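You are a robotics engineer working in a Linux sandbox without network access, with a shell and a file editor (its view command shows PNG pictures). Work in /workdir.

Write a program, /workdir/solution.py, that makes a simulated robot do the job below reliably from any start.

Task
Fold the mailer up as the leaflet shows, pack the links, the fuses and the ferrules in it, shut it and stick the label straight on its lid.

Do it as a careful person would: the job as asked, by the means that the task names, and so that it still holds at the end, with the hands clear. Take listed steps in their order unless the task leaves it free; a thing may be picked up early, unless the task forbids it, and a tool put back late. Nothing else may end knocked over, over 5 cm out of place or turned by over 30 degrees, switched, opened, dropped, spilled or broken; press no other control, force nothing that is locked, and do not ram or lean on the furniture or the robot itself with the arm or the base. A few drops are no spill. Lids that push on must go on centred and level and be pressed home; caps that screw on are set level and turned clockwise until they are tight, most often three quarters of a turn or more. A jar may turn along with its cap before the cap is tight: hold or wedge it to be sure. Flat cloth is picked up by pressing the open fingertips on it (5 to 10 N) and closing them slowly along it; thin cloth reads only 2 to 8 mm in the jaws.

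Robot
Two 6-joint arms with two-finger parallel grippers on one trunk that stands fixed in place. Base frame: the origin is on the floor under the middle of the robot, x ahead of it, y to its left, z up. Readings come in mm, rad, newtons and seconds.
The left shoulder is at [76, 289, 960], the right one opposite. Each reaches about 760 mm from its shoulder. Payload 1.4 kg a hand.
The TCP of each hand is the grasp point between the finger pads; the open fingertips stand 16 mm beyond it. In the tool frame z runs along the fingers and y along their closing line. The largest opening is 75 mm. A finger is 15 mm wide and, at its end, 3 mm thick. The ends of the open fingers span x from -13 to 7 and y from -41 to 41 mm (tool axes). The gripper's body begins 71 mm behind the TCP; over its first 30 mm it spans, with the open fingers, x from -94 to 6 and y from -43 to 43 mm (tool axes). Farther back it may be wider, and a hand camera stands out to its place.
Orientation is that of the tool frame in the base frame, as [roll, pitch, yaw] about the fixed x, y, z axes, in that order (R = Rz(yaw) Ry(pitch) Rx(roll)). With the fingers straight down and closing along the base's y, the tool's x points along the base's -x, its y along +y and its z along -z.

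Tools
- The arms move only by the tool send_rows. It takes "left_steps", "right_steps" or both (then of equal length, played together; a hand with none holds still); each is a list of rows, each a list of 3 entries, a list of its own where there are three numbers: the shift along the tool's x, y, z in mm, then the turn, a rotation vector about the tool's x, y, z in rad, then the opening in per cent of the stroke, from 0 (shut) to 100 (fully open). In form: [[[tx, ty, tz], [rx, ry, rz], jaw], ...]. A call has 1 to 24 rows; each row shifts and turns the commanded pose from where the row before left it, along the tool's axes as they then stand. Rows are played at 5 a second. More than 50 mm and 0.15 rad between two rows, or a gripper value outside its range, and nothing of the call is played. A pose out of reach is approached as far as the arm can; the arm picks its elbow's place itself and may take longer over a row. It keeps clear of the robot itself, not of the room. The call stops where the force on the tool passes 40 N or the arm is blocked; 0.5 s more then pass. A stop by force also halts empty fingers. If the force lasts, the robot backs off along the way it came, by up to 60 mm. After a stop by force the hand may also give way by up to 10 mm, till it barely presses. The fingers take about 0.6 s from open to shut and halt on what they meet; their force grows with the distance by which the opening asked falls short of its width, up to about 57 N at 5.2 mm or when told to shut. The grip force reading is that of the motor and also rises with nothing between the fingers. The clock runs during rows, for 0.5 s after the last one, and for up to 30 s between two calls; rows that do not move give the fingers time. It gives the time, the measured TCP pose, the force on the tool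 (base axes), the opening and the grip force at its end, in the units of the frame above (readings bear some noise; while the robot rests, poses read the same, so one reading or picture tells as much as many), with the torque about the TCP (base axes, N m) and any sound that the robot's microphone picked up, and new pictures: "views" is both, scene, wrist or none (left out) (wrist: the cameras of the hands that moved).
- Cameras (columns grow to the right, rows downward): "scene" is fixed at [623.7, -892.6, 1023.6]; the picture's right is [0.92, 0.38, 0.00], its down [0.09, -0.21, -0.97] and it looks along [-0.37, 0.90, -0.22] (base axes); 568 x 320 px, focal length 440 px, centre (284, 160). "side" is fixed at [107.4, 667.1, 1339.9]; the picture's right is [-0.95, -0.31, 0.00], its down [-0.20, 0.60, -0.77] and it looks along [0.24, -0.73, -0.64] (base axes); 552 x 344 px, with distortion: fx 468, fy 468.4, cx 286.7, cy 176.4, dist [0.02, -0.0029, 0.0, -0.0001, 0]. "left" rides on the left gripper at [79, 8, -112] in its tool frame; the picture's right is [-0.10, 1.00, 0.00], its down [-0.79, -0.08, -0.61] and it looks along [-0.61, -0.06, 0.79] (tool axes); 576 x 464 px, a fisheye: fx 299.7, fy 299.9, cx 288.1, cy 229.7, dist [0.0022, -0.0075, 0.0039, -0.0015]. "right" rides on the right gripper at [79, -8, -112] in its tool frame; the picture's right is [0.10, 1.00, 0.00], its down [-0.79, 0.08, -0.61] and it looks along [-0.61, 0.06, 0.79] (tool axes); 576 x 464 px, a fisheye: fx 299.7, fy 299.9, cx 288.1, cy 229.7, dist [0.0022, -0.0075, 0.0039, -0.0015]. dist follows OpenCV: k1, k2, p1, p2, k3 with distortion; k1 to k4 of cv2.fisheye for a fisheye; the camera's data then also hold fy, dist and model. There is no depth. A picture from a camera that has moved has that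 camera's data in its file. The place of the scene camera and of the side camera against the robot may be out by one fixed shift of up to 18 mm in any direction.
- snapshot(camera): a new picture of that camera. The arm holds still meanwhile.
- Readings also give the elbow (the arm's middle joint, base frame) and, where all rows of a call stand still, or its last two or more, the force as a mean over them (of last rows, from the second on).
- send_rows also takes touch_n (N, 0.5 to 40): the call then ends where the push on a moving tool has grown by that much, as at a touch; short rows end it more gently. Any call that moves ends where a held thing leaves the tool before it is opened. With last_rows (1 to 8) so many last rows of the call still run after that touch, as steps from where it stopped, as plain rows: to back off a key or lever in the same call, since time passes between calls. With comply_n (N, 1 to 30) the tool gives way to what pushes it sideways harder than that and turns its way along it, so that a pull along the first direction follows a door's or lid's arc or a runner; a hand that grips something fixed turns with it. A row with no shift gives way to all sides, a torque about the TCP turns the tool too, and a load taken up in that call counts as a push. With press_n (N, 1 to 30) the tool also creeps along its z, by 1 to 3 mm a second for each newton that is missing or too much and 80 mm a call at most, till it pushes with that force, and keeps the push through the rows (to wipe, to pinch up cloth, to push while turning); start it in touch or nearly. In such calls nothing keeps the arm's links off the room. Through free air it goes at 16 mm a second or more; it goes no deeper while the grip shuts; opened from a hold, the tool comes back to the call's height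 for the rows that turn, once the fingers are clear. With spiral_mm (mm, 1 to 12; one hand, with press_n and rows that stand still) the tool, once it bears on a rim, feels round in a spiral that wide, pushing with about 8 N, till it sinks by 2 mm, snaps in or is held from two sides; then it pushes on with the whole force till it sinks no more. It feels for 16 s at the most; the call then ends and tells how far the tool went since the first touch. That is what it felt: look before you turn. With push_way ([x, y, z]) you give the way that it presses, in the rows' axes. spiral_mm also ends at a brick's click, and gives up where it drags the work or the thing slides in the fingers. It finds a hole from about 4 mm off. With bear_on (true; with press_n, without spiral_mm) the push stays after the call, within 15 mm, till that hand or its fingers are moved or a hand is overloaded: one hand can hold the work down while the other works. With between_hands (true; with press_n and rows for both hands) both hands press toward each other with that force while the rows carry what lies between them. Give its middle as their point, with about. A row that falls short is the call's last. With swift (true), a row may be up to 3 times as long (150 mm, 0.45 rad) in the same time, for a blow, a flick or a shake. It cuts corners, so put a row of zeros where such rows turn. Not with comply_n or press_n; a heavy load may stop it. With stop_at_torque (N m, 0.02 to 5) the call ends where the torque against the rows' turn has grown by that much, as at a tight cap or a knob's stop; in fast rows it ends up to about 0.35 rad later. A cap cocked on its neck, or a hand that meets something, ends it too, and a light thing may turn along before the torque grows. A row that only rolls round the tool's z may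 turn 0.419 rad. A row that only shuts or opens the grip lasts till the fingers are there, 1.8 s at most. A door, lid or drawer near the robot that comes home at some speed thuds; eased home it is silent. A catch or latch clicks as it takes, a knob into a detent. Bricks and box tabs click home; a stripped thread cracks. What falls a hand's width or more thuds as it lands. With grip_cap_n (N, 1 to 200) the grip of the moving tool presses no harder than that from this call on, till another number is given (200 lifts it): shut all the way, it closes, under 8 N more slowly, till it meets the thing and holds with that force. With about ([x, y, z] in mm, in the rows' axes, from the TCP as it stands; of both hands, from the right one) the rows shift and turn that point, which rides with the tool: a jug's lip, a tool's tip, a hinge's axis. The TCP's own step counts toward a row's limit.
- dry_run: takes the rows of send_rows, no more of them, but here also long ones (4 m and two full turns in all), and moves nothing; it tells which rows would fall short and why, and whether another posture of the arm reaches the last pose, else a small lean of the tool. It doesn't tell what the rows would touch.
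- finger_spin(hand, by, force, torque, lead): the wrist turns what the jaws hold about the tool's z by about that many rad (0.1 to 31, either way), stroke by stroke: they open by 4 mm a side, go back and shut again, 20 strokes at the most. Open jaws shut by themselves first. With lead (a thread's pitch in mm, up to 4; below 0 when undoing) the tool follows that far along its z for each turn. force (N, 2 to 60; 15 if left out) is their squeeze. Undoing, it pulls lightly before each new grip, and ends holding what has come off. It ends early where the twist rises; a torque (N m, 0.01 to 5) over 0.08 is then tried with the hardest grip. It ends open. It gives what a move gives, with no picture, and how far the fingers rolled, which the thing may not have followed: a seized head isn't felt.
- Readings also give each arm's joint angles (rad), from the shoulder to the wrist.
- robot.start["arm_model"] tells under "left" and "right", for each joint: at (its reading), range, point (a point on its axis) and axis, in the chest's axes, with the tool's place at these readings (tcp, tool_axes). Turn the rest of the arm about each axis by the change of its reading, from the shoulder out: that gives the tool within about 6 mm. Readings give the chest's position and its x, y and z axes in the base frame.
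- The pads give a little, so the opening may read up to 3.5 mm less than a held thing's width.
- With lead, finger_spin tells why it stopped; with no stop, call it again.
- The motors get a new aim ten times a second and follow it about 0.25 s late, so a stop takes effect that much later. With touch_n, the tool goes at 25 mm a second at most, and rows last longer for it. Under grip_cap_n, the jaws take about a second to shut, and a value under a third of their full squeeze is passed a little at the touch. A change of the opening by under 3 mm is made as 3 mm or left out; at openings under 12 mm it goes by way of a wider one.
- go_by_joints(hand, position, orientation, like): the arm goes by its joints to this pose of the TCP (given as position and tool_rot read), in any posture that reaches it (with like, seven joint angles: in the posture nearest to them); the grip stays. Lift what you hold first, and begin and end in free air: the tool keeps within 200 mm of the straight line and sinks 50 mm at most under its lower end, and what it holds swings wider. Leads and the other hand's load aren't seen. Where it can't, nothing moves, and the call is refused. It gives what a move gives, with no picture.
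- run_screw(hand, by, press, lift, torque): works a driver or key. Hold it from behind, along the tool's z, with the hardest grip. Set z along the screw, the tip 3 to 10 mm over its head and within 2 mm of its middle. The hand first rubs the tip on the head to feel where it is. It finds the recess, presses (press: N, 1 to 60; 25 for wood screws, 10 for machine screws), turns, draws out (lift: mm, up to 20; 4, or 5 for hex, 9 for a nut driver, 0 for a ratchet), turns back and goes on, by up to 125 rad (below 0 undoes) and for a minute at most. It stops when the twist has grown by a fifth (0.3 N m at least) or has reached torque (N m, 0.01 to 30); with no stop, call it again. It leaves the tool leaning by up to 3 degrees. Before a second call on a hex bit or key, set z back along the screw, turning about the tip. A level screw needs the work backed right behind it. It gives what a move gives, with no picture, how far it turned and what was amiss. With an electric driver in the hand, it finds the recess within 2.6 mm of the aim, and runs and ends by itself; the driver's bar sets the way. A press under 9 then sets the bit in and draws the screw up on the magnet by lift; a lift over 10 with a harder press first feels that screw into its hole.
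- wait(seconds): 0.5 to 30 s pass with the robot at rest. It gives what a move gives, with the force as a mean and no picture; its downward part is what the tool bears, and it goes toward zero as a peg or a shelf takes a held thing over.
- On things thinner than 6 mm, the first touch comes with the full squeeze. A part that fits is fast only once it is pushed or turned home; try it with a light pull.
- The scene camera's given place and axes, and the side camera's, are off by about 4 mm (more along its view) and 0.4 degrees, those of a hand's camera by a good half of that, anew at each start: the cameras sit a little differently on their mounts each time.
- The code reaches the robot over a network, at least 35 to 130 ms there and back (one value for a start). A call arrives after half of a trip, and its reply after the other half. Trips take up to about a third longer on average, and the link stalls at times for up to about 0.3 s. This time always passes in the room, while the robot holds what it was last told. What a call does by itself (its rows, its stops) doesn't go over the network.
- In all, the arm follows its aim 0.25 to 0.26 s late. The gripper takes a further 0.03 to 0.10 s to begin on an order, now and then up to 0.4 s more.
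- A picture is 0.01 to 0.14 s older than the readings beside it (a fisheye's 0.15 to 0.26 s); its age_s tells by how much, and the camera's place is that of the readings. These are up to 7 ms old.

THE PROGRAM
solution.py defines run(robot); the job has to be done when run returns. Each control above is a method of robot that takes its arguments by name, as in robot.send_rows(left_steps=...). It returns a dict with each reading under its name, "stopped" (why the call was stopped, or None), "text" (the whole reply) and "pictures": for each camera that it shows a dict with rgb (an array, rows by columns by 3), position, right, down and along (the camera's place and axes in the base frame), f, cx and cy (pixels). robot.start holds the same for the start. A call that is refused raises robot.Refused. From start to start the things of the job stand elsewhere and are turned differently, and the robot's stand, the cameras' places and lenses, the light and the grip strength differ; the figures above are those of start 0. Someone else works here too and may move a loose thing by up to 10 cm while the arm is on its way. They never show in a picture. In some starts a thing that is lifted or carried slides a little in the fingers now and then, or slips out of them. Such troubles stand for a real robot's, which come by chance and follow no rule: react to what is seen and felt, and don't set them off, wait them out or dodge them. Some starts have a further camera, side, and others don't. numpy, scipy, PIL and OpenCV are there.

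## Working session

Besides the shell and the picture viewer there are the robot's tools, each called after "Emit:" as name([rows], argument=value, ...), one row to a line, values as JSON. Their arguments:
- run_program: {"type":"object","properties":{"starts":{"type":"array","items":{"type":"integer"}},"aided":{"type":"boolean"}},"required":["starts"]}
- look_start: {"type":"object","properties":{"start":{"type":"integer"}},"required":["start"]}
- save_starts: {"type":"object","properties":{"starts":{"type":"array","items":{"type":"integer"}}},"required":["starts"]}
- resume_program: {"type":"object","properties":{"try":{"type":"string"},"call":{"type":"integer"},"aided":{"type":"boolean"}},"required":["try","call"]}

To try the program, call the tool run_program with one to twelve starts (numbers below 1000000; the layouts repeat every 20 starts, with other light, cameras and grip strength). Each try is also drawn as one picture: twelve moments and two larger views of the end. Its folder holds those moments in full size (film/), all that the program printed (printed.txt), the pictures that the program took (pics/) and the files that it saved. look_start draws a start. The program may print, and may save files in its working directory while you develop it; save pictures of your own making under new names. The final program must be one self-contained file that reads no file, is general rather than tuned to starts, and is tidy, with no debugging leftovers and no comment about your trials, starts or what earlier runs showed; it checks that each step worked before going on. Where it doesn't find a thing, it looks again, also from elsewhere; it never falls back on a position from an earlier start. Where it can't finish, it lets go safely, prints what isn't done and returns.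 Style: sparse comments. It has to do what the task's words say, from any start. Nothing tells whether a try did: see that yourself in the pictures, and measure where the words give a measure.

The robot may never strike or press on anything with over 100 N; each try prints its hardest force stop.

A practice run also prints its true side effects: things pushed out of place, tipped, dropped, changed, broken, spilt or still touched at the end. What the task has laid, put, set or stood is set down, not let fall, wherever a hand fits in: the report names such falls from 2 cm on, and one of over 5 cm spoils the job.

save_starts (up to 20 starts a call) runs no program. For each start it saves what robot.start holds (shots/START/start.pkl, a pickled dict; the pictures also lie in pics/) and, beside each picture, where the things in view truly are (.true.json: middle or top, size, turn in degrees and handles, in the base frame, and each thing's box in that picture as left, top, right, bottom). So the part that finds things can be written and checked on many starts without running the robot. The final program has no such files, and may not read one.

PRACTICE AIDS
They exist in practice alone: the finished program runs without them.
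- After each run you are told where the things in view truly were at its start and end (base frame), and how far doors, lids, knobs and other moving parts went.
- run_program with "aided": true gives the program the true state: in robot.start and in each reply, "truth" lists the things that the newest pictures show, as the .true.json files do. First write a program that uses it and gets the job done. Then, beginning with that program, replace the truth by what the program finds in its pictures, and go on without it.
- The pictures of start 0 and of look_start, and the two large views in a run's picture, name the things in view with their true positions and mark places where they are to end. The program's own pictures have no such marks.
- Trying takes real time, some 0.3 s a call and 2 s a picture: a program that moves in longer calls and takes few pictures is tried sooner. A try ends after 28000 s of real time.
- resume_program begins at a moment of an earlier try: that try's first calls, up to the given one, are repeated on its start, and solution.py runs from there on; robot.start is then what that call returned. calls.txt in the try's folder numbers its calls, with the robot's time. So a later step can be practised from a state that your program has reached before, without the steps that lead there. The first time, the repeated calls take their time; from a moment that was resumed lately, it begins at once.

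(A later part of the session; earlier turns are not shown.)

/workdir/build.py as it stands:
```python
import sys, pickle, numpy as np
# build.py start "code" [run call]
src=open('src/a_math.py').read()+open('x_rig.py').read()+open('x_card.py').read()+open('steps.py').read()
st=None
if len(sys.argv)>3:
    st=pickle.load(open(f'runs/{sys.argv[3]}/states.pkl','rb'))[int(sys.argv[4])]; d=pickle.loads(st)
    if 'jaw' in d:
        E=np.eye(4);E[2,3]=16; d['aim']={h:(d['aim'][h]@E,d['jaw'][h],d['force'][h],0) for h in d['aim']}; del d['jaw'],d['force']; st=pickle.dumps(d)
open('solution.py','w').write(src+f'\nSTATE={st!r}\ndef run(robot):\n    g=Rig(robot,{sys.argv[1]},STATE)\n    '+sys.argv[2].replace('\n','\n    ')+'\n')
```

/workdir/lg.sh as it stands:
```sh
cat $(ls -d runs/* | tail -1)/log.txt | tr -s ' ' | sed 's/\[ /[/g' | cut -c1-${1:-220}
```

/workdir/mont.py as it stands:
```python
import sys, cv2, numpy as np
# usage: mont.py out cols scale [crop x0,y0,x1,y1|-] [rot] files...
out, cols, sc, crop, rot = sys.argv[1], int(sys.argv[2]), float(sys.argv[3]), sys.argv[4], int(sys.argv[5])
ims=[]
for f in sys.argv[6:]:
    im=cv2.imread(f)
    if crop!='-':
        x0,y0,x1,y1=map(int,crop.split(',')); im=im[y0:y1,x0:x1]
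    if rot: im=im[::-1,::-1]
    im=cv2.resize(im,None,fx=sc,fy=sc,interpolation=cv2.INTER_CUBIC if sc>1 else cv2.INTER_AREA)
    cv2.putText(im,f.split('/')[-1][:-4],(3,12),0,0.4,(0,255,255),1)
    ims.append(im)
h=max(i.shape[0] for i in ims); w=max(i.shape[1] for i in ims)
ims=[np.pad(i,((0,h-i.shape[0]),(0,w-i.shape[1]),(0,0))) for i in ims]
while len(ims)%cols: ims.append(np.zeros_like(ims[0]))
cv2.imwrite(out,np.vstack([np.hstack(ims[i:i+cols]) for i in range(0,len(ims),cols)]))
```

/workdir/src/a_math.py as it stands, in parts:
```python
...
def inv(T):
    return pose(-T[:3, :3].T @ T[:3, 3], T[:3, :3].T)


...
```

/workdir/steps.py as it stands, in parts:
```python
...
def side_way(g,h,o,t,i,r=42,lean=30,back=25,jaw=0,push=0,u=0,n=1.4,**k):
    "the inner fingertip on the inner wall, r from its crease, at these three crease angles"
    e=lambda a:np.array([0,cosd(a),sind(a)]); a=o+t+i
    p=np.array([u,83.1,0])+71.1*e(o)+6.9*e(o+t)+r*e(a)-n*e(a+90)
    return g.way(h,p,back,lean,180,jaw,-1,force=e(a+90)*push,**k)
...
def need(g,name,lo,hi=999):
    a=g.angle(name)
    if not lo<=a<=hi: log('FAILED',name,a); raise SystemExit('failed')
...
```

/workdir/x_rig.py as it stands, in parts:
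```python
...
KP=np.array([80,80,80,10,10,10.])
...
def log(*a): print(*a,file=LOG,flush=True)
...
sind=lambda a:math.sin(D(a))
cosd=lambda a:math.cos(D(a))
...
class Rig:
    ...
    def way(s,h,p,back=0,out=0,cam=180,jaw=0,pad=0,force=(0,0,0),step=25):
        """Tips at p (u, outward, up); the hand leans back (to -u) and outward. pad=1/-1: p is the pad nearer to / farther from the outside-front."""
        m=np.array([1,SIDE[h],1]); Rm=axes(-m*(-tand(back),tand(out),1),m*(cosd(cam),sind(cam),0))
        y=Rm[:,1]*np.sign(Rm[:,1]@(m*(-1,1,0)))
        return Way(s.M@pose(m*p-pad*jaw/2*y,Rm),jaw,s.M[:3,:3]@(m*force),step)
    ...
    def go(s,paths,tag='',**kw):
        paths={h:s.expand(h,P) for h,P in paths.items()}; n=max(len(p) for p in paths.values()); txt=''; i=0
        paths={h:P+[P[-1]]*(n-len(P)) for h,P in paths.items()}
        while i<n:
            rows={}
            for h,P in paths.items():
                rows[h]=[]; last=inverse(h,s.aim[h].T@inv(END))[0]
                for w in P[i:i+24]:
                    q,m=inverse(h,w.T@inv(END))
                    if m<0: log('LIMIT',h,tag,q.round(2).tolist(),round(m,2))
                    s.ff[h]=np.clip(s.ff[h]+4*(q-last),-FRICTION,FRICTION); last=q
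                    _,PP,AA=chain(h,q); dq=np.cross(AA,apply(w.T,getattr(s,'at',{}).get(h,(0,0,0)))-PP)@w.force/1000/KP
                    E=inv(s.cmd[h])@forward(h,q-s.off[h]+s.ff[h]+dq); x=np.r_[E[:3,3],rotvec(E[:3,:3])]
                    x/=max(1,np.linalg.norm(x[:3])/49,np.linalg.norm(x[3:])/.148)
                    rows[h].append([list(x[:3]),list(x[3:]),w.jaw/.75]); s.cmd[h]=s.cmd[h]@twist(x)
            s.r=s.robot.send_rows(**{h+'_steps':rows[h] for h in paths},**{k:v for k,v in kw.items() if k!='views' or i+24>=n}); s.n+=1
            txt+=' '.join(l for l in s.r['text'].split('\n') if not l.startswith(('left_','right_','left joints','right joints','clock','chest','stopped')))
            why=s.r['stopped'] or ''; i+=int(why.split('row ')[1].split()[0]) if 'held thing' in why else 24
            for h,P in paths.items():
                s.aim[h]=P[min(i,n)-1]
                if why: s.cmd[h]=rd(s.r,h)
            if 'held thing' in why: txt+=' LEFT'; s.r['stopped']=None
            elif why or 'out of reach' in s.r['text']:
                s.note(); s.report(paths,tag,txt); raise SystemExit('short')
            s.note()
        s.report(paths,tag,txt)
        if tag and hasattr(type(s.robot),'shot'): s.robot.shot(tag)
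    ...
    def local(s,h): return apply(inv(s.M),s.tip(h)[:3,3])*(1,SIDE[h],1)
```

```bash
cd /workdir && python3 - <<'E'
s=open('steps.py').read()
s+='''
def side_two(g,h,a,r,z,v=82,f=2.3,press=1.5,back=38,u=17):
    e=lambda a:np.array([0,cosd(a),sind(a)]); p=np.array([u,81,78.])+r*e(a)-1.4*e(a+90); d=np.array([u,v,z])-p
    return g.way(h,p,back,math.degrees(math.atan(-d[2]/d[1])),180,min(75,np.linalg.norm(d)),-1,force=e(a+90)*f+(0,-press,0),step=7)
def side_roll(g,h):
    w=lambda a,lean,jaw,f=2.5: side_way(g,h,92,12,a-104,42,lean,36,jaw,f,step=8,u=17)
    g.go({h:[w(146,8,0)]+[w(148,8,j) for j in (15,30,45,60,75)]},'open',views='wrist')
    g.go({h:[w(160,28,75),side_two(g,h,170,42,62)]},'over',views='wrist'); need(g,h+' outer wall',80)
    g.go({h:[side_two(g,h,*k) for k in ((185,43,60),(205,45,53),(232,46,41))]+[side_two(g,h,250,46,34,press=2)]},'250',views='wrist')
def side_palm(g,h,forces=(10,20,28),cap=8):
    w=lambda z,jaw,F=0,**k: g.way(h,(17,79.7,z),38,0,180,jaw,force=(.2*F,0,-F),**{'step':5,**k})
    g.go({h:[w(24,16)]},'low',views='wrist'); g.at={h:(6,0,-80)}
    g.go({h:[w(23,0)]*5},'light',views='wrist',grip_cap_n=cap); log(g.local(h),g.r[h+'_gripper_width'])
    for F in forces: g.go({h:[w(17,0,F)]*3},f'palm{F}',views='wrist'); log(g.local(h),g.r[h+'_gripper_width'])
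    g.go({h:[w(17,0,F)]*5},'both',views='wrist',grip_cap_n=40)
    g.go({h:[w(19,0),w(19,20),w(28,20)]},'eased',views='wrist'); g.at={}
'''
open('steps.py','w').write(s)
E
python3 build.py 16 "g.look(); side_roll(g,L); side_palm(g,L); side_off(g,L); g.snap('scene')" 054_start16 114
```

```text
(no output)
```

Emit:
resume_program(try="054_start16", call=114, aided=true)

```text
start 16: the program ran to its end; ended at 282 s after 12 calls; force stops 0; side effects: mb box is still touched; picture: runs/058_start16/film.png
truly, at the start (base frame, mm): mailer middle [324.0, 10.0, 721.0], turned -87.0 degrees; links middle [565.0, -179.0, 737.0], turned -4.0 degrees; mailer inside top [328.0, 10.0, 723.0], turned -87.0 degrees; fuses middle [560.0, -257.0, 737.0], turned -4.0 degrees; ferrules middle [554.0, -334.0, 737.0], turned -4.0 degrees; label middle [441.0, 424.0, 795.0], turned -91.0 degrees; mailer left outer wall middle [318.0, 129.0, 721.0], turned to -0.0 degrees (shut 90.0, open 0.0); mailer left wall top middle [316.0, 168.0, 721.0], turned to -0.0 degrees (shut 90.0, open 0.0); mailer left back ear middle [404.0, 117.0, 721.0], turned to 0.0 degrees (shut 90.0, open 0.0); mailer left front ear middle [233.0, 109.0, 721.0], turned to -0.0 degrees (shut 90.0, open 0.0); mailer left inner wall middle [314.0, 206.0, 721.0], turned to -0.0 degrees (shut 90.0, open 0.0); mailer back wall middle [411.0, 15.0, 721.0], turned to -0.0 degrees (shut 90.0, open 0.0); mailer front wall middle [237.0, 6.0, 721.0], turned to 0.0 degrees (shut 90.0, open 0.0); mailer left lid wing middle [491.0, 117.0, 721.0], turned to 0.0 degrees (shut 90.0, open 0.0); mailer lid middle [496.0, 19.0, 721.0], turned to -0.0 degrees (shut 90.0, open 0.0); mailer right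 outer wall middle [330.0, -109.0, 721.0], turned to -0.0 degrees (shut 90.0, open 0.0)
truly, at the end (base frame, mm): mailer middle [371.0, 14.0, 721.0], turned -90.0 degrees; links middle [565.0, -179.0, 737.0], turned -4.0 degrees; mailer inside top [375.0, 14.0, 723.0], turned -90.0 degrees; fuses middle [560.0, -257.0, 737.0], turned -4.0 degrees; ferrules middle [554.0, -334.0, 737.0], turned -4.0 degrees; label middle [441.0, 424.0, 795.0], turned -91.0 degrees; mailer right outer wall middle [371.0, -105.0, 722.0], turned to 0.1 degrees (shut 90.0, open 0.0); mailer left inner wall middle [370.0, 109.0, 796.0], turned to 72.5 degrees (shut 90.0, open 0.0); mailer right back ear middle [433.0, -87.0, 755.0], turned to -23.5 degrees (shut 90.0, open 0.0); mailer left lid wing middle [424.0, 112.0, 842.0], turned to 1.4 degrees (shut 90.0, open 0.0); mailer right front ear middle [313.0, -89.0, 755.0], turned to -14.5 degrees (shut 90.0, open 0.0); mailer left wall top middle [370.0, 141.0, 781.0], turned to 35.3 degrees (shut 90.0, open 0.0); mailer right wall top middle [372.0, -144.0, 722.0], turned to 0.9 degrees (shut 90.0, open 0.0); mailer left front ear middle [341.0, 93.0, 756.0], turned to 89.8 degrees (shut 90.0, open 0.0); mailer back wall middle [423.0, 14.0, 757.0], turned to 88.5 degrees (shut 90.0, open 0.0); mailer left back ear middle [400.0, 94.0, 756.0], turned to 89.8 degrees (shut 90.0, open 0.0)
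truly, parts that move: mailer left outer wall turns from 90 (shut) to 0 (open) degrees: -0 at the start, -0 to 90.6 on the way, 89.9 at the end; mailer left wall top turns from 90 (shut) to 0 (open) degrees: -0 at the start, -0 to 63.1 on the way, 35.3 at the end; mailer left back ear turns from 90 (shut) to 0 (open) degrees: 0 at the start, 0 to 102.2 on the way, 89.8 at the end; mailer left front ear turns from 90 (shut) to 0 (open) degrees: -0 at the start, -0 to 99.3 on the way, 89.8 at the end; mailer left inner wall turns from 90 (shut) to 0 (open) degrees: -0 at the start, -0 to 129.7 on the way, 72.5 at the end; mailer back wall turns from 90 (shut) to 0 (open) degrees: -0 at the start, -0 to 88.6 on the way, 88.5 at the end; mailer front wall turns from 90 (shut) to 0 (open) degrees: 0 at the start, 0 to 0 on the way, 0 at the end; mailer left lid wing turns from 90 (shut) to 0 (open) degrees: 0 at the start, 0 to 1.4 on the way, 1.4 at the end
```

```bash
cd /workdir && ./lg.sh 200 | sed 's/Rback_ear=-24//; s/Rfront_ear=-1.//'
```

```text
115 open l e[-5 -8 1] F[2 -2 1] [0 0] 0 Lback_ear=102 Lfront_ear=99 Linner=64 Louter=86 Lwall_top=11   
116 over l e[-6 3 -3] F[0 0 0] [1 0] 0 Lback_ear=102 Lfront_ear=99 Linner=78 Louter=91 Lwall_top=11   
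117 250 l e[0 4 6] F[0 -1 0] [1 1] 0 Lback_ear=90 Lfront_ear=90 Linner=130 Louter=90 Lwall_top=34   LEFT
118 low l e[5 -3 8] F[-3 2 7] [3 0] -1 back=88 Lback_ear=90 Lfront_ear=90 Linner=126 Louter=90 Lwall_top=45   
119 light l e[6 -1 8] F[-3 2 7] [3 0] -1 back=88 Lback_ear=90 Lfront_ear=90 Linner=124 Louter=90 Lwall_top=50   
[23. 78.2 30.8] 12.3
120 palm10 l e[6 0 -1] F[0 0 8] [3 0] -1 back=89 Lback_ear=90 Lfront_ear=90 Linner=121 Louter=90 Lwall_top=58   
[23.1 80.1 16.4] 9.7
121 palm20 l e[5 1 -2] F[-1 -1 17] [3 0] -1 back=89 Lback_ear=90 Lfront_ear=90 Linner=119 Louter=90 Lwall_top=60   
[22.3 80.8 14.8] 8.9
122 palm28 l e[4 2 -4] F[-2 -1 22] [3 0] -1 back=89 Lback_ear=90 Lfront_ear=90 Linner=117 Louter=90 Lwall_top=63   
[21.4 81.6 13.1] 8.9
123 both l e[4 2 -4] F[-3 1 22] [3 0] -1 back=89 Lback_ear=90 Lfront_ear=90 Linner=117 Louter=90 Lwall_top=63   
124 eased l e[1 -1 1] F[0 0 0] [2 1] 0 back=89 Lback_ear=90 Lfront_ear=90 Linner=118 Louter=90 Lwall_top=52   
125 off l e[-1 -1 -1] F[0 0 -2] [1 2] 0 back=88 Lback_ear=90 Lfront_ear=90 Linner=72 Lwall_top=35   
126 snap scene [1 2] 0 back=88 Lback_ear=90 Lfront_ear=90 Linner=72 Lwall_top=35   
```

```bash
cd /workdir && python3 build.py 16 "g.look(); h=L; g.at={h:(6,0,-62)}
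w=lambda z,jaw,F=0,**k: g.way(h,(12,79.7,z),38,0,180,jaw,force=(0,0,-F),**{'step':5,**k})
g.go({h:[w(19,16),w(19,16),w(19,12.5)]},'loose',views='wrist',grip_cap_n=10)
F=12
while F<42:
    g.go({h:[w(15,12.5,F)]*3},f'palm{F}',views='wrist'); log(g.local(h),g.r[h+'_gripper_width'],g.r[h+'_moment'])
    f=np.linalg.norm(g.r[h+'_force'])
    if f>33: break
    F+=8 if f<22 else 4
g.snap('right'); g.snap('scene')" 058_start16 120
```

```text
(no output)
```

Emit:
resume_program(try="058_start16", call=120, aided=true)

```text
start 16: the program crashed; ended at 279 s after 5 calls; force stops 0; side effects: mb box is still touched; mb box left side is still touched; mb box left roll is still touched; picture: runs/059_start16/film.png
truly, at the start (base frame, mm): mailer middle [324.0, 10.0, 721.0], turned -87.0 degrees; links middle [565.0, -179.0, 737.0], turned -4.0 degrees; mailer inside top [328.0, 10.0, 723.0], turned -87.0 degrees; fuses middle [560.0, -257.0, 737.0], turned -4.0 degrees; ferrules middle [554.0, -334.0, 737.0], turned -4.0 degrees; label middle [441.0, 424.0, 795.0], turned -91.0 degrees; mailer left outer wall middle [318.0, 129.0, 721.0], turned to -0.0 degrees (shut 90.0, open 0.0); mailer left wall top middle [316.0, 168.0, 721.0], turned to -0.0 degrees (shut 90.0, open 0.0); mailer left back ear middle [404.0, 117.0, 721.0], turned to 0.0 degrees (shut 90.0, open 0.0); mailer left front ear middle [233.0, 109.0, 721.0], turned to -0.0 degrees (shut 90.0, open 0.0); mailer left inner wall middle [314.0, 206.0, 721.0], turned to -0.0 degrees (shut 90.0, open 0.0); mailer back wall middle [411.0, 15.0, 721.0], turned to -0.0 degrees (shut 90.0, open 0.0); mailer front wall middle [237.0, 6.0, 721.0], turned to 0.0 degrees (shut 90.0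, open 0.0); mailer left lid wing middle [491.0, 117.0, 721.0], turned to 0.0 degrees (shut 90.0, open 0.0); mailer lid middle [496.0, 19.0, 721.0], turned to -0.0 degrees (shut 90.0, open 0.0); mailer right outer wall middle [330.0, -109.0, 721.0], turned to -0.0 degrees (shut 90.0, open 0.0)
truly, at the end (base frame, mm): mailer middle [372.0, 13.0, 721.0], turned -91.0 degrees; links middle [565.0, -179.0, 737.0], turned -4.0 degrees; mailer inside top [376.0, 13.0, 723.0], turned -91.0 degrees; fuses middle [560.0, -257.0, 737.0], turned -4.0 degrees; ferrules middle [554.0, -334.0, 737.0], turned -4.0 degrees; label middle [441.0, 424.0, 795.0], turned -91.0 degrees; mailer left outer wall middle [372.0, 96.0, 757.0], turned to 89.8 degrees (shut 90.0, open 0.0); mailer left inner wall middle [372.0, 89.0, 760.0], turned to 109.2 degrees (shut 90.0, open 0.0); mailer left back ear middle [402.0, 93.0, 756.0], turned to 89.5 degrees (shut 90.0, open 0.0); mailer left front ear middle [343.0, 93.0, 756.0], turned to 89.5 degrees (shut 90.0, open 0.0); mailer left wall top middle [372.0, 93.0, 794.0], turned to 69.6 degrees (shut 90.0, open 0.0); mailer right outer wall middle [370.0, -106.0, 722.0], turned to 0.0 degrees (shut 90.0, open 0.0); mailer right back ear middle [432.0, -88.0, 755.0], turned to -23.5 degrees (shut 90.0, open 0.0); mailer right front ear middle [313.0, -88.0, 755.0], turned to -14.5 degrees (shut 90.0, open 0.0); mailer right wall top middle [370.0, -145.0, 722.0], turned to 0.9 degrees (shut 90.0, open 0.0); mailer back wall middle [424.0, 13.0, 757.0], turned to 88.6 degrees (shut 90.0, open 0.0)
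truly, parts that move: mailer left outer wall turns from 90 (shut) to 0 (open) degrees: -0 at the start, -0 to 90.6 on the way, 89.8 at the end; mailer left wall top turns from 90 (shut) to 0 (open) degrees: -0 at the start, -0 to 69.6 on the way, 69.6 at the end; mailer left back ear turns from 90 (shut) to 0 (open) degrees: 0 at the start, 0 to 102.2 on the way, 89.5 at the end; mailer left front ear turns from 90 (shut) to 0 (open) degrees: -0 at the start, -0 to 99.3 on the way, 89.5 at the end; mailer left inner wall turns from 90 (shut) to 0 (open) degrees: -0 at the start, -0 to 129.7 on the way, 109.2 at the end; mailer back wall turns from 90 (shut) to 0 (open) degrees: -0 at the start, -0 to 88.6 on the way, 88.6 at the end; mailer front wall turns from 90 (shut) to 0 (open) degrees: 0 at the start, 0 to 0 on the way, 0 at the end; mailer left lid wing turns from 90 (shut) to 0 (open) degrees: 0 at the start, 0 to 1.4 on the way, 1.4 at the end
short
```

```bash
cd /workdir && ./lg.sh 200 | sed 's/Rback_ear=-24//; s/Rfront_ear=-1.//'; D=$(ls -d runs/* | tail -1); python3 mont.py v/a.png 3 1 - 0 $(ls $D/pics/*_left.png | tail -1) $(ls $D/pics/*_right.png | tail -1)  $(ls $D/pics/*_scene.png | tail -1)
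```

```text
121 loose l e[4 -1 0] F[1 -1 -1] [-1 1] 0 back=89 Lback_ear=90 Lfront_ear=90 Linner=123 Louter=90 Lwall_top=54   
122 palm12 l e[1 0 -1] F[-2 -1 13] [-1 1] 0 back=89 Lback_ear=90 Lfront_ear=90 Linner=114 Louter=90 Lwall_top=62   
[13.3 79.3 13.7] 13.5 [0.34, 0.34, 0.28]
123 palm20 l e[-2 0 -4] F[1 -2 19] [-1 1] -1 back=89 Lback_ear=90 Lfront_ear=90 Linner=109 Louter=90 Lwall_top=69   
[9.6 80. 10.6] 13.5 [0.32, 0.8, 0.21]
124 palm28 l e[-6 2 -9] F[2 -3 25] [-1 1] -1 back=89 Lback_ear=90 Lfront_ear=90 Linner=109 Louter=90 Lwall_top=70   
[6. 81.6 5.6] 13.5 [0.28, 1.2, 0.18]
125 palm32 l e[-6 3 -9] F[1 -2 26] [-1 1] -1 back=89 Lback_ear=90 Lfront_ear=90 Linner=109 Louter=90 Lwall_top=70   left hand out of reach, approached as far as the arm can:ls: cannot access 'runs/059_start16/pics/*_right.png': No such file or directory
ls: cannot access 'runs/059_start16/pics/*_scene.png': No such file or directory
```

View /workdir/v/a.png

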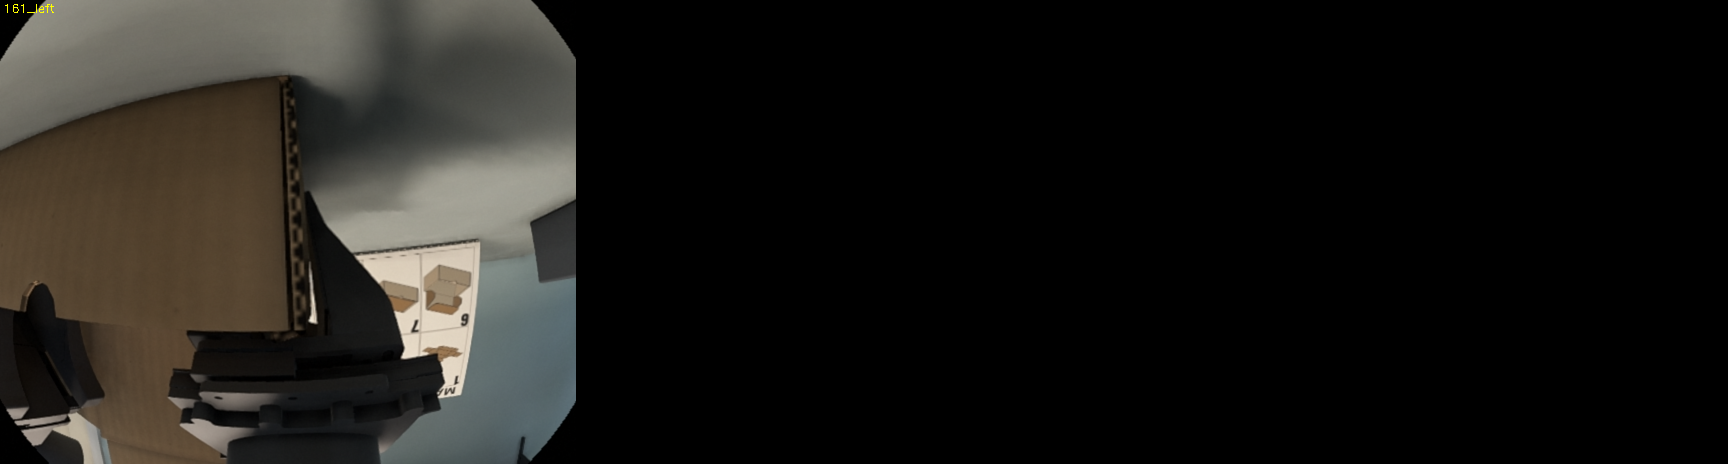

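```bash
cd /workdir && grep -o "out of reach.*" runs/059_start16/log.txt | cut -c1-300; python3 build.py 16 "g.look(); h=L; g.at={h:(6,0,-82)}
w=lambda z,jaw,F=0,**k: g.way(h,(12,79.7,z),38,0,180,jaw,force=(0,0,-F),**{'step':5,**k})
g.go({h:[w(19,0)]*8},'clamp',views='wrist',grip_cap_n=3); log(g.local(h),g.r[h+'_gripper_width'],g.r[h+'_grasp_force'])
for F in (12,20,26,30):
    g.go({h:[w(15,0,F)]*3},f'palm{F}',views='wrist'); log(g.local(h),g.r[h+'_gripper_width'],g.r[h+'_grasp_force'])
g.go({h:[w(19,0),w(19,20),w(28,20)]},'eased',views='wrist'); g.at={}; side_off(g,h)" 059_start16 121
```

```text
out of reach, approached as far as the arm can: row 1 (row 1: the arm would meet the robot's body; short by 7.0 mm and 0.017 rad)
```

Emit:
resume_program(try="059_start16", call=121, aided=true)

```text
start 16: the program ran to its end; ended at 288 s after 7 calls; force stops 0; side effects: mb box is still touched; picture: runs/060_start16/film.png
truly, at the start (base frame, mm): mailer middle [324.0, 10.0, 721.0], turned -87.0 degrees; links middle [565.0, -179.0, 737.0], turned -4.0 degrees; mailer inside top [328.0, 10.0, 723.0], turned -87.0 degrees; fuses middle [560.0, -257.0, 737.0], turned -4.0 degrees; ferrules middle [554.0, -334.0, 737.0], turned -4.0 degrees; label middle [441.0, 424.0, 795.0], turned -91.0 degrees; mailer left outer wall middle [318.0, 129.0, 721.0], turned to -0.0 degrees (shut 90.0, open 0.0); mailer left wall top middle [316.0, 168.0, 721.0], turned to -0.0 degrees (shut 90.0, open 0.0); mailer left back ear middle [404.0, 117.0, 721.0], turned to 0.0 degrees (shut 90.0, open 0.0); mailer left front ear middle [233.0, 109.0, 721.0], turned to -0.0 degrees (shut 90.0, open 0.0); mailer left inner wall middle [314.0, 206.0, 721.0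], turned to -0.0 degrees (shut 90.0, open 0.0); mailer back wall middle [411.0, 15.0, 721.0], turned to -0.0 degrees (shut 90.0, open 0.0); mailer front wall middle [237.0, 6.0, 721.0], turned to 0.0 degrees (shut 90.0, open 0.0); mailer left lid wing middle [491.0, 117.0, 721.0], turned to 0.0 degrees (shut 90.0, open 0.0); mailer lid middle [496.0, 19.0, 721.0], turned to -0.0 degrees (shut 90.0, open 0.0); mailer right outer wall middle [330.0, -109.0, 721.0], turned to -0.0 degrees (shut 90.0, open 0.0)
truly, at the end (base frame, mm): mailer middle [369.0, 14.0, 721.0], turned -89.0 degrees; links middle [565.0, -179.0, 737.0], turned -4.0 degrees; mailer inside top [373.0, 14.0, 723.0], turned -89.0 degrees; fuses middle [560.0, -257.0, 737.0], turned -4.0 degrees; ferrules middle [554.0, -334.0, 737.0], turned -4.0 degrees; label middle [441.0, 424.0, 795.0], turned -91.0 degrees; mailer left inner wall middle [367.0, 110.0, 796.0], turned to 72.5 degrees (shut 90.0, open 0.0); mailer right outer wall middle [372.0, -105.0, 722.0], turned to 0.1 degrees (shut 90.0, open 0.0); mailer right back ear middle [433.0, -85.0, 755.0], turned to -23.5 degrees (shut 90.0, open 0.0); mailer left lid wing middle [423.0, 114.0, 842.0], turned to -0.4 degrees (shut 90.0, open 0.0); mailer right front ear middle [314.0, -89.0, 755.0], turned to -14.5 degrees (shut 90.0, open 0.0); mailer left wall top middle [366.0, 142.0, 781.0], turned to 35.5 degrees (shut 90.0, open 0.0); mailer right wall top middle [373.0, -143.0, 722.0], turned to 0.9 degrees (shut 90.0, open 0.0); mailer left front ear middle [338.0, 94.0, 756.0], turned to 89.4 degrees (shut 90.0, open 0.0); mailer left back ear middle [397.0, 95.0, 756.0], turned to 89.4 degrees (shut 90.0, open 0.0); mailer back wall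 middle [422.0, 16.0, 757.0], turned to 87.8 degrees (shut 90.0, open 0.0)
truly, parts that move: mailer left outer wall turns from 90 (shut) to 0 (open) degrees: -0 at the start, -0 to 90.4 on the way, 51.5 at the end; mailer left wall top turns from 90 (shut) to 0 (open) degrees: -0 at the start, -0 to 62.7 on the way, 35.5 at the end; mailer left back ear turns from 90 (shut) to 0 (open) degrees: 0 at the start, 0 to 89.4 on the way, 89.4 at the end; mailer left front ear turns from 90 (shut) to 0 (open) degrees: -0 at the start, -0 to 90 on the way, 89.4 at the end; mailer left inner wall turns from 90 (shut) to 0 (open) degrees: -0 at the start, -0 to 122.7 on the way, 72.5 at the end; mailer back wall turns from 90 (shut) to 0 (open) degrees: -0 at the start, -0 to 88.6 on the way, 87.8 at the end; mailer front wall turns from 90 (shut) to 0 (open) degrees: 0 at the start, 0 to 88.7 on the way, 88.7 at the end; mailer left lid wing turns from 90 (shut) to 0 (open) degrees: 0 at the start, -0.4 to 1.4 on the way, -0.4 at the end
```

```bash
cd /workdir && ./lg.sh 300 | sed 's/Rback_ear=-24//; s/Rfront_ear=-1.//'
```

```text
122 clamp l e[2 -1 0] F[2 -1 0] [-2 1] 1 back=89 front=89 Lfront_ear=90 Linner=121 Louter=90 Lwall_top=56   
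[14.5 78.3 18.8] 11.0 2.5
123 palm12 l e[0 0 -1] F[-1 1 12] [-2 1] 1 back=89 front=89 Lfront_ear=90 Linner=119 Louter=90 Lwall_top=60   
[12. 79.6 14.2] 8.7 16.7
124 palm20 l e[-2 1 -3] F[1 -1 21] [-2 1] 1 back=89 front=89 Lfront_ear=90 Linner=119 Louter=90 Lwall_top=61   
[10.2 80.8 12.2] 8.7 17.0
125 palm26 l e[-5 3 -5] F[0 -2 25] [-2 1] 1 back=89 front=89 Lfront_ear=90 Linner=118 Louter=90 Lwall_top=62   
[7.4 82.8 9.6] 8.7 16.9
126 palm30 l e[-7 4 -9] F[0 -1 26] [-2 1] 1 back=89 front=89 Lfront_ear=90 Linner=117 Louter=90 Lwall_top=63   
[4.8 83.4 5.9] 8.7 17.1
127 eased l e[0 -2 0] F[1 -1 -2] [-2 1] 1 back=89 Lfront_ear=90 Linner=118 Louter=90 Lwall_top=52   
128 off l e[-3 -1 -3] F[1 0 -2] [-3 1] 1 back=88 Lfront_ear=89 Linner=73 Louter=52 Lwall_top=36   
```

```bash
cd /workdir && python3 - <<'E'
s=open('x_rig.py').read()
s=s.replace("""                    E=inv(s.cmd[h])""","""                    dq=dq+np.cross(AA,w.T[:3,3]-PP)@getattr(s,'extra',{}).get(h,np.zeros(3))/1000/KP
                    E=inv(s.cmd[h])""")
open('x_rig.py','w').write(s)
E
python3 build.py 16 "g.look(); h=L; g.at={h:(6,0,-88)}
w=lambda z,jaw,F=0,**k: g.way(h,(14,74.8,z),38,0,180,jaw,-1,force=(0,0,-F),**{'step':5,**k})
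g.go({h:[w(19,18)]*3},'loose',views='wrist',grip_cap_n=200)
g.extra={h:g.M[:3,1]*4}
for F in (5,12,18,22,26):
    g.go({h:[w(15,18,F)]*3},f'palm{F}',views='wrist'); log(g.local(h),g.r[h+'_gripper_width'],g.r[h+'_grasp_force'])
g.wait(3); g.extra={}
g.go({h:[w(19,18),w(19,25),w(28,25)]},'eased',views='wrist'); g.at={}; side_off(g,h)" 059_start16 121
```

```text
(no output)
```

Emit:
resume_program(try="059_start16", call=121, aided=true)

```text
start 16: the program ran to its end; ended at 291 s after 9 calls; force stops 0; side effects: mb box is still touched; picture: runs/061_start16/film.png
truly, at the start (base frame, mm): mailer middle [324.0, 10.0, 721.0], turned -87.0 degrees; links middle [565.0, -179.0, 737.0], turned -4.0 degrees; mailer inside top [328.0, 10.0, 723.0], turned -87.0 degrees; fuses middle [560.0, -257.0, 737.0], turned -4.0 degrees; ferrules middle [554.0, -334.0, 737.0], turned -4.0 degrees; label middle [441.0, 424.0, 795.0], turned -91.0 degrees; mailer left outer wall middle [318.0, 129.0, 721.0], turned to -0.0 degrees (shut 90.0, open 0.0); mailer left wall top middle [316.0, 168.0, 721.0], turned to -0.0 degrees (shut 90.0, open 0.0); mailer left back ear middle [404.0, 117.0, 721.0], turned to 0.0 degrees (shut 90.0, open 0.0); mailer left front ear middle [233.0, 109.0, 721.0], turned to -0.0 degrees (shut 90.0, open 0.0); mailer left inner wall middle [314.0, 206.0, 721.0], turned to -0.0 degrees (shut 90.0, open 0.0); mailer back wall middle [411.0, 15.0, 721.0], turned to -0.0 degrees (shut 90.0, open 0.0); mailer front wall middle [237.0, 6.0, 721.0], turned to 0.0 degrees (shut 90.0, open 0.0); mailer left lid wing middle [491.0, 117.0, 721.0], turned to 0.0 degrees (shut 90.0, open 0.0); mailer lid middle [496.0, 19.0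, 721.0], turned to -0.0 degrees (shut 90.0, open 0.0); mailer right outer wall middle [330.0, -109.0, 721.0], turned to -0.0 degrees (shut 90.0, open 0.0)
truly, at the end (base frame, mm): mailer middle [370.0, 18.0, 721.0], turned -88.0 degrees; links middle [565.0, -179.0, 737.0], turned -4.0 degrees; mailer inside top [374.0, 18.0, 723.0], turned -88.0 degrees; fuses middle [560.0, -257.0, 737.0], turned -4.0 degrees; ferrules middle [554.0, -334.0, 737.0], turned -4.0 degrees; label middle [441.0, 424.0, 795.0], turned -91.0 degrees; mailer right outer wall middle [373.0, -101.0, 722.0], turned to 0.4 degrees (shut 90.0, open 0.0); mailer left inner wall middle [367.0, 112.0, 793.0], turned to 72.6 degrees (shut 90.0, open 0.0); mailer right back ear middle [434.0, -81.0, 755.0], turned to -23.5 degrees (shut 90.0, open 0.0); mailer left lid wing middle [423.0, 118.0, 842.0], turned to -0.2 degrees (shut 90.0, open 0.0); mailer right front ear middle [314.0, -86.0, 755.0], turned to -14.5 degrees (shut 90.0, open 0.0); mailer left wall top middle [366.0, 145.0, 781.0], turned to 40.2 degrees (shut 90.0, open 0.0); mailer right wall top middle [374.0, -140.0, 722.0], turned to 0.9 degrees (shut 90.0, open 0.0); mailer left front ear middle [338.0, 97.0, 756.0], turned to 89.3 degrees (shut 90.0, open 0.0); mailer left back ear middle [398.0, 99.0, 756.0], turned to 89.2 degrees (shut 90.0, open 0.0); mailer back wall middle [423.0, 19.0, 757.0], turned to 87.7 degrees (shut 90.0, open 0.0)
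truly, parts that move: mailer left outer wall turns from 90 (shut) to 0 (open) degrees: -0 at the start, -0 to 90.4 on the way, 51.5 at the end; mailer left wall top turns from 90 (shut) to 0 (open) degrees: -0 at the start, -0 to 70.1 on the way, 40.2 at the end; mailer left back ear turns from 90 (shut) to 0 (open) degrees: 0 at the start, 0 to 89.2 on the way, 89.2 at the end; mailer left front ear turns from 90 (shut) to 0 (open) degrees: -0 at the start, -0 to 90 on the way, 89.3 at the end; mailer left inner wall turns from 90 (shut) to 0 (open) degrees: -0 at the start, -0 to 122.7 on the way, 72.6 at the end; mailer back wall turns from 90 (shut) to 0 (open) degrees: -0 at the start, -0 to 88.6 on the way, 87.7 at the end; mailer front wall turns from 90 (shut) to 0 (open) degrees: 0 at the start, 0 to 88.7 on the way, 88.7 at the end; mailer left lid wing turns from 90 (shut) to 0 (open) degrees: 0 at the start, -0.2 to 1.4 on the way, -0.2 at the end
```

```bash
cd /workdir && ./lg.sh 300 | sed 's/Rback_ear=-24//; s/Rfront_ear=-1.//'
```

```text
122 loose l e[1 -4 1] F[1 -2 -2] [-1 1] 0 back=89 front=89 Lfront_ear=90 Linner=123 Louter=90 Lwall_top=50   
123 palm5 l e[-1 4 0] F[-2 -4 11] [-2 5] 1 back=89 front=89 Lfront_ear=90 Linner=121 Louter=90 Lwall_top=55   
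[12.6 87.8 14.6] 18.4 0.1
124 palm12 l e[-3 5 -3] F[-2 -3 13] [-2 5] 1 back=89 front=89 Lfront_ear=90 Linner=110 Louter=90 Lwall_top=66   
[10.7 88.6 12.5] 18.2 0.1
125 palm18 l e[-5 6 -5] F[-2 -4 22] [-2 5] 1 back=89 front=89 Lfront_ear=90 Linner=106 Louter=90 Lwall_top=70   
[8.8 89.3 10.2] 18.2 0.0
126 palm22 l e[-7 7 -6] F[-3 -4 24] [-2 5] 1 back=89 front=89 Lfront_ear=90 Linner=106 Louter=90 Lwall_top=70   
[7.2 90.4 8.8] 18.4 0.1
127 palm26 l e[-8 7 -8] F[-1 -5 25] [-2 5] 1 back=89 front=89 Lfront_ear=90 Linner=106 Louter=90 Lwall_top=70   
[6.4 90.7 7.3] 18.2 0.0
129 eased l e[-1 -2 -1] F[-1 0 -2] [-2 5] 1 back=89 Lfront_ear=89 Linner=112 Louter=90 Lwall_top=58   
130 off l e[-1 1 -2] F[-1 0 -2] [-2 5] 2 back=88 Lfront_ear=89 Linner=73 Louter=52 Lwall_top=40   
```

```bash
cd /workdir && python3 build.py 16 "g.look(); h=L; g.at={h:(6,0,-92)}
w=lambda z,jaw,F=0,**k: g.way(h,(14,79.7,z),38,0,180,jaw,force=(0,0,-F),**{'step':5,**k})
def show(): log(g.local(h),g.r[h+'_gripper_width'],g.r[h+'_grasp_force'])
g.go({h:[w(15,18,21)]*2},'press',views='wrist'); show()
for i in range(2):
    g.go({h:[w(15,0,21)]*8},'shut',views='wrist',grip_cap_n=6); show()
    g.go({h:[w(15,15,21)]*5},'loose',views='wrist'); show()
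g.go({h:[w(19,18),w(19,25),w(28,25)]},'eased',views='wrist'); g.at={}; side_off(g,h)" 061_start16 125
```

```text
(no output)
```

Emit:
resume_program(try="061_start16", call=125, aided=true)

```text
start 16: the program ran to its end; ended at 303 s after 7 calls; force stops 0; side effects: mb box is still touched; picture: runs/062_start16/film.png
truly, at the start (base frame, mm): mailer middle [324.0, 10.0, 721.0], turned -87.0 degrees; links middle [565.0, -179.0, 737.0], turned -4.0 degrees; mailer inside top [328.0, 10.0, 723.0], turned -87.0 degrees; fuses middle [560.0, -257.0, 737.0], turned -4.0 degrees; ferrules middle [554.0, -334.0, 737.0], turned -4.0 degrees; label middle [441.0, 424.0, 795.0], turned -91.0 degrees; mailer left outer wall middle [318.0, 129.0, 721.0], turned to -0.0 degrees (shut 90.0, open 0.0); mailer left wall top middle [316.0, 168.0, 721.0], turned to -0.0 degrees (shut 90.0, open 0.0); mailer left back ear middle [404.0, 117.0, 721.0], turned to 0.0 degrees (shut 90.0, open 0.0); mailer left front ear middle [233.0, 109.0, 721.0], turned to -0.0 degrees (shut 90.0, open 0.0); mailer left inner wall middle [314.0, 206.0, 721.0], turned to -0.0 degrees (shut 90.0, open 0.0); mailer back wall middle [411.0, 15.0, 721.0], turned to -0.0 degrees (shut 90.0, open 0.0); mailer front wall middle [237.0, 6.0, 721.0], turned to 0.0 degrees (shut 90.0, open 0.0); mailer left lid wing middle [491.0, 117.0, 721.0], turned to 0.0 degrees (shut 90.0, open 0.0); mailer lid middle [496.0, 19.0, 721.0], turned to -0.0 degrees (shut 90.0, open 0.0); mailer right outer wall middle [330.0, -109.0, 721.0], turned to -0.0 degrees (shut 90.0, open 0.0)
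truly, at the end (base frame, mm): mailer middle [369.0, 19.0, 721.0], turned -88.0 degrees; links middle [565.0, -179.0, 737.0], turned -4.0 degrees; mailer inside top [373.0, 19.0, 723.0], turned -88.0 degrees; fuses middle [560.0, -257.0, 737.0], turned -4.0 degrees; ferrules middle [554.0, -334.0, 737.0], turned -4.0 degrees; label middle [441.0, 424.0, 795.0], turned -91.0 degrees; mailer right outer wall middle [374.0, -100.0, 722.0], turned to 0.1 degrees (shut 90.0, open 0.0); mailer left inner wall middle [365.0, 112.0, 793.0], turned to 72.6 degrees (shut 90.0, open 0.0); mailer left lid wing middle [419.0, 119.0, 842.0], turned to -0.0 degrees (shut 90.0, open 0.0); mailer right back ear middle [435.0, -80.0, 755.0], turned to -23.5 degrees (shut 90.0, open 0.0); mailer right front ear middle [315.0, -86.0, 755.0], turned to -14.5 degrees (shut 90.0, open 0.0); mailer left wall top middle [363.0, 146.0, 781.0], turned to 39.9 degrees (shut 90.0, open 0.0); mailer right wall top middle [376.0, -139.0, 722.0], turned to 0.9 degrees (shut 90.0, open 0.0); mailer left front ear middle [336.0, 97.0, 756.0], turned to 89.2 degrees (shut 90.0, open 0.0); mailer left back ear middle [395.0, 100.0, 756.0], turned to 89.2 degrees (shut 90.0, open 0.0); mailer left outer wall middle [364.0, 124.0, 749.0], turned to 51.6 degrees (shut 90.0, open 0.0)
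truly, parts that move: mailer left outer wall turns from 90 (shut) to 0 (open) degrees: -0 at the start, -0 to 90.4 on the way, 51.6 at the end; mailer left wall top turns from 90 (shut) to 0 (open) degrees: -0 at the start, -0 to 70 on the way, 39.9 at the end; mailer left back ear turns from 90 (shut) to 0 (open) degrees: 0 at the start, 0 to 89.2 on the way, 89.2 at the end; mailer left front ear turns from 90 (shut) to 0 (open) degrees: -0 at the start, -0 to 91.7 on the way, 89.2 at the end; mailer left inner wall turns from 90 (shut) to 0 (open) degrees: -0 at the start, -0 to 122.7 on the way, 72.6 at the end; mailer back wall turns from 90 (shut) to 0 (open) degrees: -0 at the start, -0 to 88.6 on the way, 88.2 at the end; mailer front wall turns from 90 (shut) to 0 (open) degrees: 0 at the start, 0 to 88.7 on the way, 88.6 at the end; mailer left lid wing turns from 90 (shut) to 0 (open) degrees: 0 at the start, 0 to 1.4 on the way, -0 at the end
```

```bash
cd /workdir && ./lg.sh 300 | sed 's/Rback_ear=-24//; s/Rfront_ear=-1.//'
```

```text
126 press l e[-2 0 -3] F[2 -1 17] [0 0] 1 back=89 front=89 Lfront_ear=90 Linner=106 Louter=90 Lwall_top=70   
[12.4 79.7 12. ] 18.4 0.0
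127 shut l e[-1 0 -3] F[2 1 17] [0 0] 1 back=88 front=89 Lfront_ear=92 Linner=108 Louter=90 Lwall_top=69   
[12.7 79.6 12.2] 16.3 3.9
128 loose l e[-1 0 -3] F[1 0 17] [0 0] 1 back=88 front=89 Lfront_ear=92 Linner=108 Louter=90 Lwall_top=69   
[12.7 79.7 12.1] 16.1 3.4
129 shut l e[-1 -1 -3] F[2 1 16] [0 0] 1 back=88 front=89 Lfront_ear=92 Linner=108 Louter=90 Lwall_top=69   
[12.6 78.6 12.3] 12.9 3.3
130 loose l e[-1 -1 -2] F[1 0 16] [0 0] 1 back=88 front=89 Lfront_ear=90 Linner=108 Louter=90 Lwall_top=70   
[12.8 78.2 12.5] 15.8 0.0
131 eased l e[1 -1 0] F[0 0 -2] [0 0] 2 back=88 Lfront_ear=90 Linner=112 Louter=90 Lwall_top=57   
132 off l e[-2 0 -1] F[0 0 -1] [-1 1] 2 back=88 Lfront_ear=89 Linner=73 Louter=52 Lwall_top=40   
```

```bash
cd /workdir && python3 build.py 16 "g.look(); h=L; g.at={h:(6,0,-92)}
w=lambda z,jaw,F=0,**k: g.way(h,(14,79.7,z),38,0,180,jaw,force=(0,0,-F),**{'step':5,**k})
def show(): log(g.local(h),g.r[h+'_gripper_width'],g.r[h+'_grasp_force'])
g.go({h:[w(15,18,25)]*2},'press',views='wrist'); show()
for i in range(2):
    g.go({h:[w(15,0,25)]*6},'shut',views='wrist',grip_cap_n=25+25*i); show()
    g.go({h:[w(15,15,25)]*5},'loose',views='wrist'); show()
g.go({h:[w(19,18),w(19,25),w(28,25)]},'eased',views='wrist'); g.at={}; side_off(g,h)" 061_start16 125
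```

```text
(no output)
```

Emit:
resume_program(try="061_start16", call=125, aided=true)

```text
start 16: the program ran to its end; ended at 294 s after 7 calls; force stops 0; side effects: mb box is still touched; picture: runs/063_start16/film.png
truly, at the start (base frame, mm): mailer middle [324.0, 10.0, 721.0], turned -87.0 degrees; links middle [565.0, -179.0, 737.0], turned -4.0 degrees; mailer inside top [328.0, 10.0, 723.0], turned -87.0 degrees; fuses middle [560.0, -257.0, 737.0], turned -4.0 degrees; ferrules middle [554.0, -334.0, 737.0], turned -4.0 degrees; label middle [441.0, 424.0, 795.0], turned -91.0 degrees; mailer left outer wall middle [318.0, 129.0, 721.0], turned to -0.0 degrees (shut 90.0, open 0.0); mailer left wall top middle [316.0, 168.0, 721.0], turned to -0.0 degrees (shut 90.0, open 0.0); mailer left back ear middle [404.0, 117.0, 721.0], turned to 0.0 degrees (shut 90.0, open 0.0); mailer left front ear middle [233.0, 109.0, 721.0], turned to -0.0 degrees (shut 90.0, open 0.0); mailer left inner wall middle [314.0, 206.0, 721.0], turned to -0.0 degrees (shut 90.0, open 0.0); mailer back wall middle [411.0, 15.0, 721.0], turned to -0.0 degrees (shut 90.0, open 0.0); mailer front wall middle [237.0, 6.0, 721.0], turned to 0.0 degrees (shut 90.0, open 0.0); mailer left lid wing middle [491.0, 117.0, 721.0], turned to 0.0 degrees (shut 90.0, open 0.0); mailer lid middle [496.0, 19.0, 721.0], turned to -0.0 degrees (shut 90.0, open 0.0); mailer right outer wall middle [330.0, -109.0, 721.0], turned to -0.0 degrees (shut 90.0, open 0.0)
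truly, at the end (base frame, mm): mailer middle [369.0, 19.0, 721.0], turned -88.0 degrees; links middle [565.0, -179.0, 737.0], turned -4.0 degrees; mailer inside top [373.0, 19.0, 723.0], turned -88.0 degrees; fuses middle [560.0, -257.0, 737.0], turned -4.0 degrees; ferrules middle [554.0, -334.0, 737.0], turned -4.0 degrees; label middle [441.0, 424.0, 795.0], turned -91.0 degrees; mailer right outer wall middle [374.0, -100.0, 722.0], turned to 0.2 degrees (shut 90.0, open 0.0); mailer left inner wall middle [365.0, 113.0, 793.0], turned to 72.6 degrees (shut 90.0, open 0.0); mailer right back ear middle [435.0, -79.0, 755.0], turned to -23.5 degrees (shut 90.0, open 0.0); mailer left lid wing middle [420.0, 119.0, 842.0], turned to 0.1 degrees (shut 90.0, open 0.0); mailer right front ear middle [315.0, -85.0, 755.0], turned to -14.5 degrees (shut 90.0, open 0.0); mailer left wall top middle [363.0, 146.0, 781.0], turned to 40.6 degrees (shut 90.0, open 0.0); mailer right wall top middle [376.0, -139.0, 722.0], turned to 0.9 degrees (shut 90.0, open 0.0); mailer left front ear middle [336.0, 98.0, 756.0], turned to 89.3 degrees (shut 90.0, open 0.0); mailer left back ear middle [395.0, 100.0, 756.0], turned to 89.3 degrees (shut 90.0, open 0.0); mailer left outer wall middle [364.0, 124.0, 749.0], turned to 51.5 degrees (shut 90.0, open 0.0)
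truly, parts that move: mailer left outer wall turns from 90 (shut) to 0 (open) degrees: -0 at the start, -0 to 90.3 on the way, 51.5 at the end; mailer left wall top turns from 90 (shut) to 0 (open) degrees: -0 at the start, -0 to 71.6 on the way, 40.6 at the end; mailer left back ear turns from 90 (shut) to 0 (open) degrees: 0 at the start, 0 to 89.3 on the way, 89.3 at the end; mailer left front ear turns from 90 (shut) to 0 (open) degrees: -0 at the start, -0 to 89.8 on the way, 89.3 at the end; mailer left inner wall turns from 90 (shut) to 0 (open) degrees: -0 at the start, -0 to 111.2 on the way, 72.6 at the end; mailer back wall turns from 90 (shut) to 0 (open) degrees: -0 at the start, -0 to 88.6 on the way, 88.1 at the end; mailer front wall turns from 90 (shut) to 0 (open) degrees: 0 at the start, 0 to 88.7 on the way, 88.6 at the end; mailer left lid wing turns from 90 (shut) to 0 (open) degrees: 0 at the start, 0 to 1.4 on the way, 0.1 at the end
```

```bash
cd /workdir && ./lg.sh 300 | sed 's/Rback_ear=-24//; s/Rfront_ear=-1.//'
```

```text
126 press l e[-4 2 -5] F[2 -1 20] [0 0] 1 back=89 front=89 Lfront_ear=90 Linner=106 Louter=90 Lwall_top=70   
[10. 81.2 10.1] 18.4 0.0
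127 shut l e[-4 1 -5] F[3 0 19] [0 0] 2 back=88 front=89 Lfront_ear=90 Linner=110 Louter=90 Lwall_top=70   
[10. 80.9 10.3] 8.9 22.2
128 loose l e[-4 -1 -4] F[2 -1 19] [0 0] 2 back=88 front=89 Lfront_ear=90 Linner=109 Louter=90 Lwall_top=70   
[10.1 79. 10.6] 14.8 0.1
129 shut l e[-4 1 -4] F[2 -1 18] [0 0] 2 back=88 front=89 Lfront_ear=90 Linner=111 Louter=90 Lwall_top=69   
[9.9 81.2 10.7] 8.6 51.8
130 loose l e[-3 -1 -4] F[1 -1 20] [0 0] 2 back=88 front=89 Lfront_ear=90 Linner=103 Louter=90 Lwall_top=72   
[11. 78.5 11.1] 15.0 2.6
131 eased l e[0 -2 0] F[0 0 -3] [0 1] 2 back=88 Lfront_ear=90 Linner=110 Louter=89 Lwall_top=58   
132 off l e[-1 0 -1] F[1 -1 -2] [-1 1] 2 back=88 Lfront_ear=89 Linner=73 Louter=52 Lwall_top=41   
```

```bash
cd /workdir && cat runs/040*/log.txt | tr -s ' ' | cut -c1-170; python3 - <<'E'
import cv2,numpy as np
def crop(f,x,y,w=70,h=50,s=8):
    im=cv2.imread(f); c=im[y-h//2:y+h//2,x-w//2:x+w//2]; c=np.clip((c/255.)**.6*255,0,255).astype(np.uint8); return cv2.resize(c,None,fx=s,fy=s,interpolation=cv2.INTER_CUBIC)
cv2.imwrite('v/a.png',np.hstack([crop('runs/052_start16/pics/100_left.png',400,158),crop('runs/052_start16/pics/096_left.png',525,168)]))
E
```

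```text
73 low r e[-9 -1 6] F[-6 -2 12] [1 0] -1 front=70 Rback_ear=90 Rfront_ear=90 Rinner=116 Router=90 Rwall_top=61 
74 light r e[-8 -2 6] F[-6 -3 12] [1 0] -1 front=70 Rback_ear=90 Rfront_ear=90 Rinner=113 Router=90 Rwall_top=67 
75 palm12 r e[-8 -3 7] F[-8 -1 24] [1 0] -1 front=70 Rback_ear=90 Rfront_ear=90 Rinner=110 Router=90 Rwall_top=70 
[11.7 82.9 15.8] 9.1
76 palm22 r e[-10 -5 2] F[-10 -1 30] [1 0] -1 front=70 Rback_ear=90 Rfront_ear=90 Rinner=106 Router=90 Rwall_top=74 
[10.3 85.2 11.4] 9.1
77 palm32 r e[-6 -1 9] F[0 0 2] stopped in row 5 (right hand): the force on the tool passed its limit at 43 N (the readings are from after the stop); the commanded pose i
```

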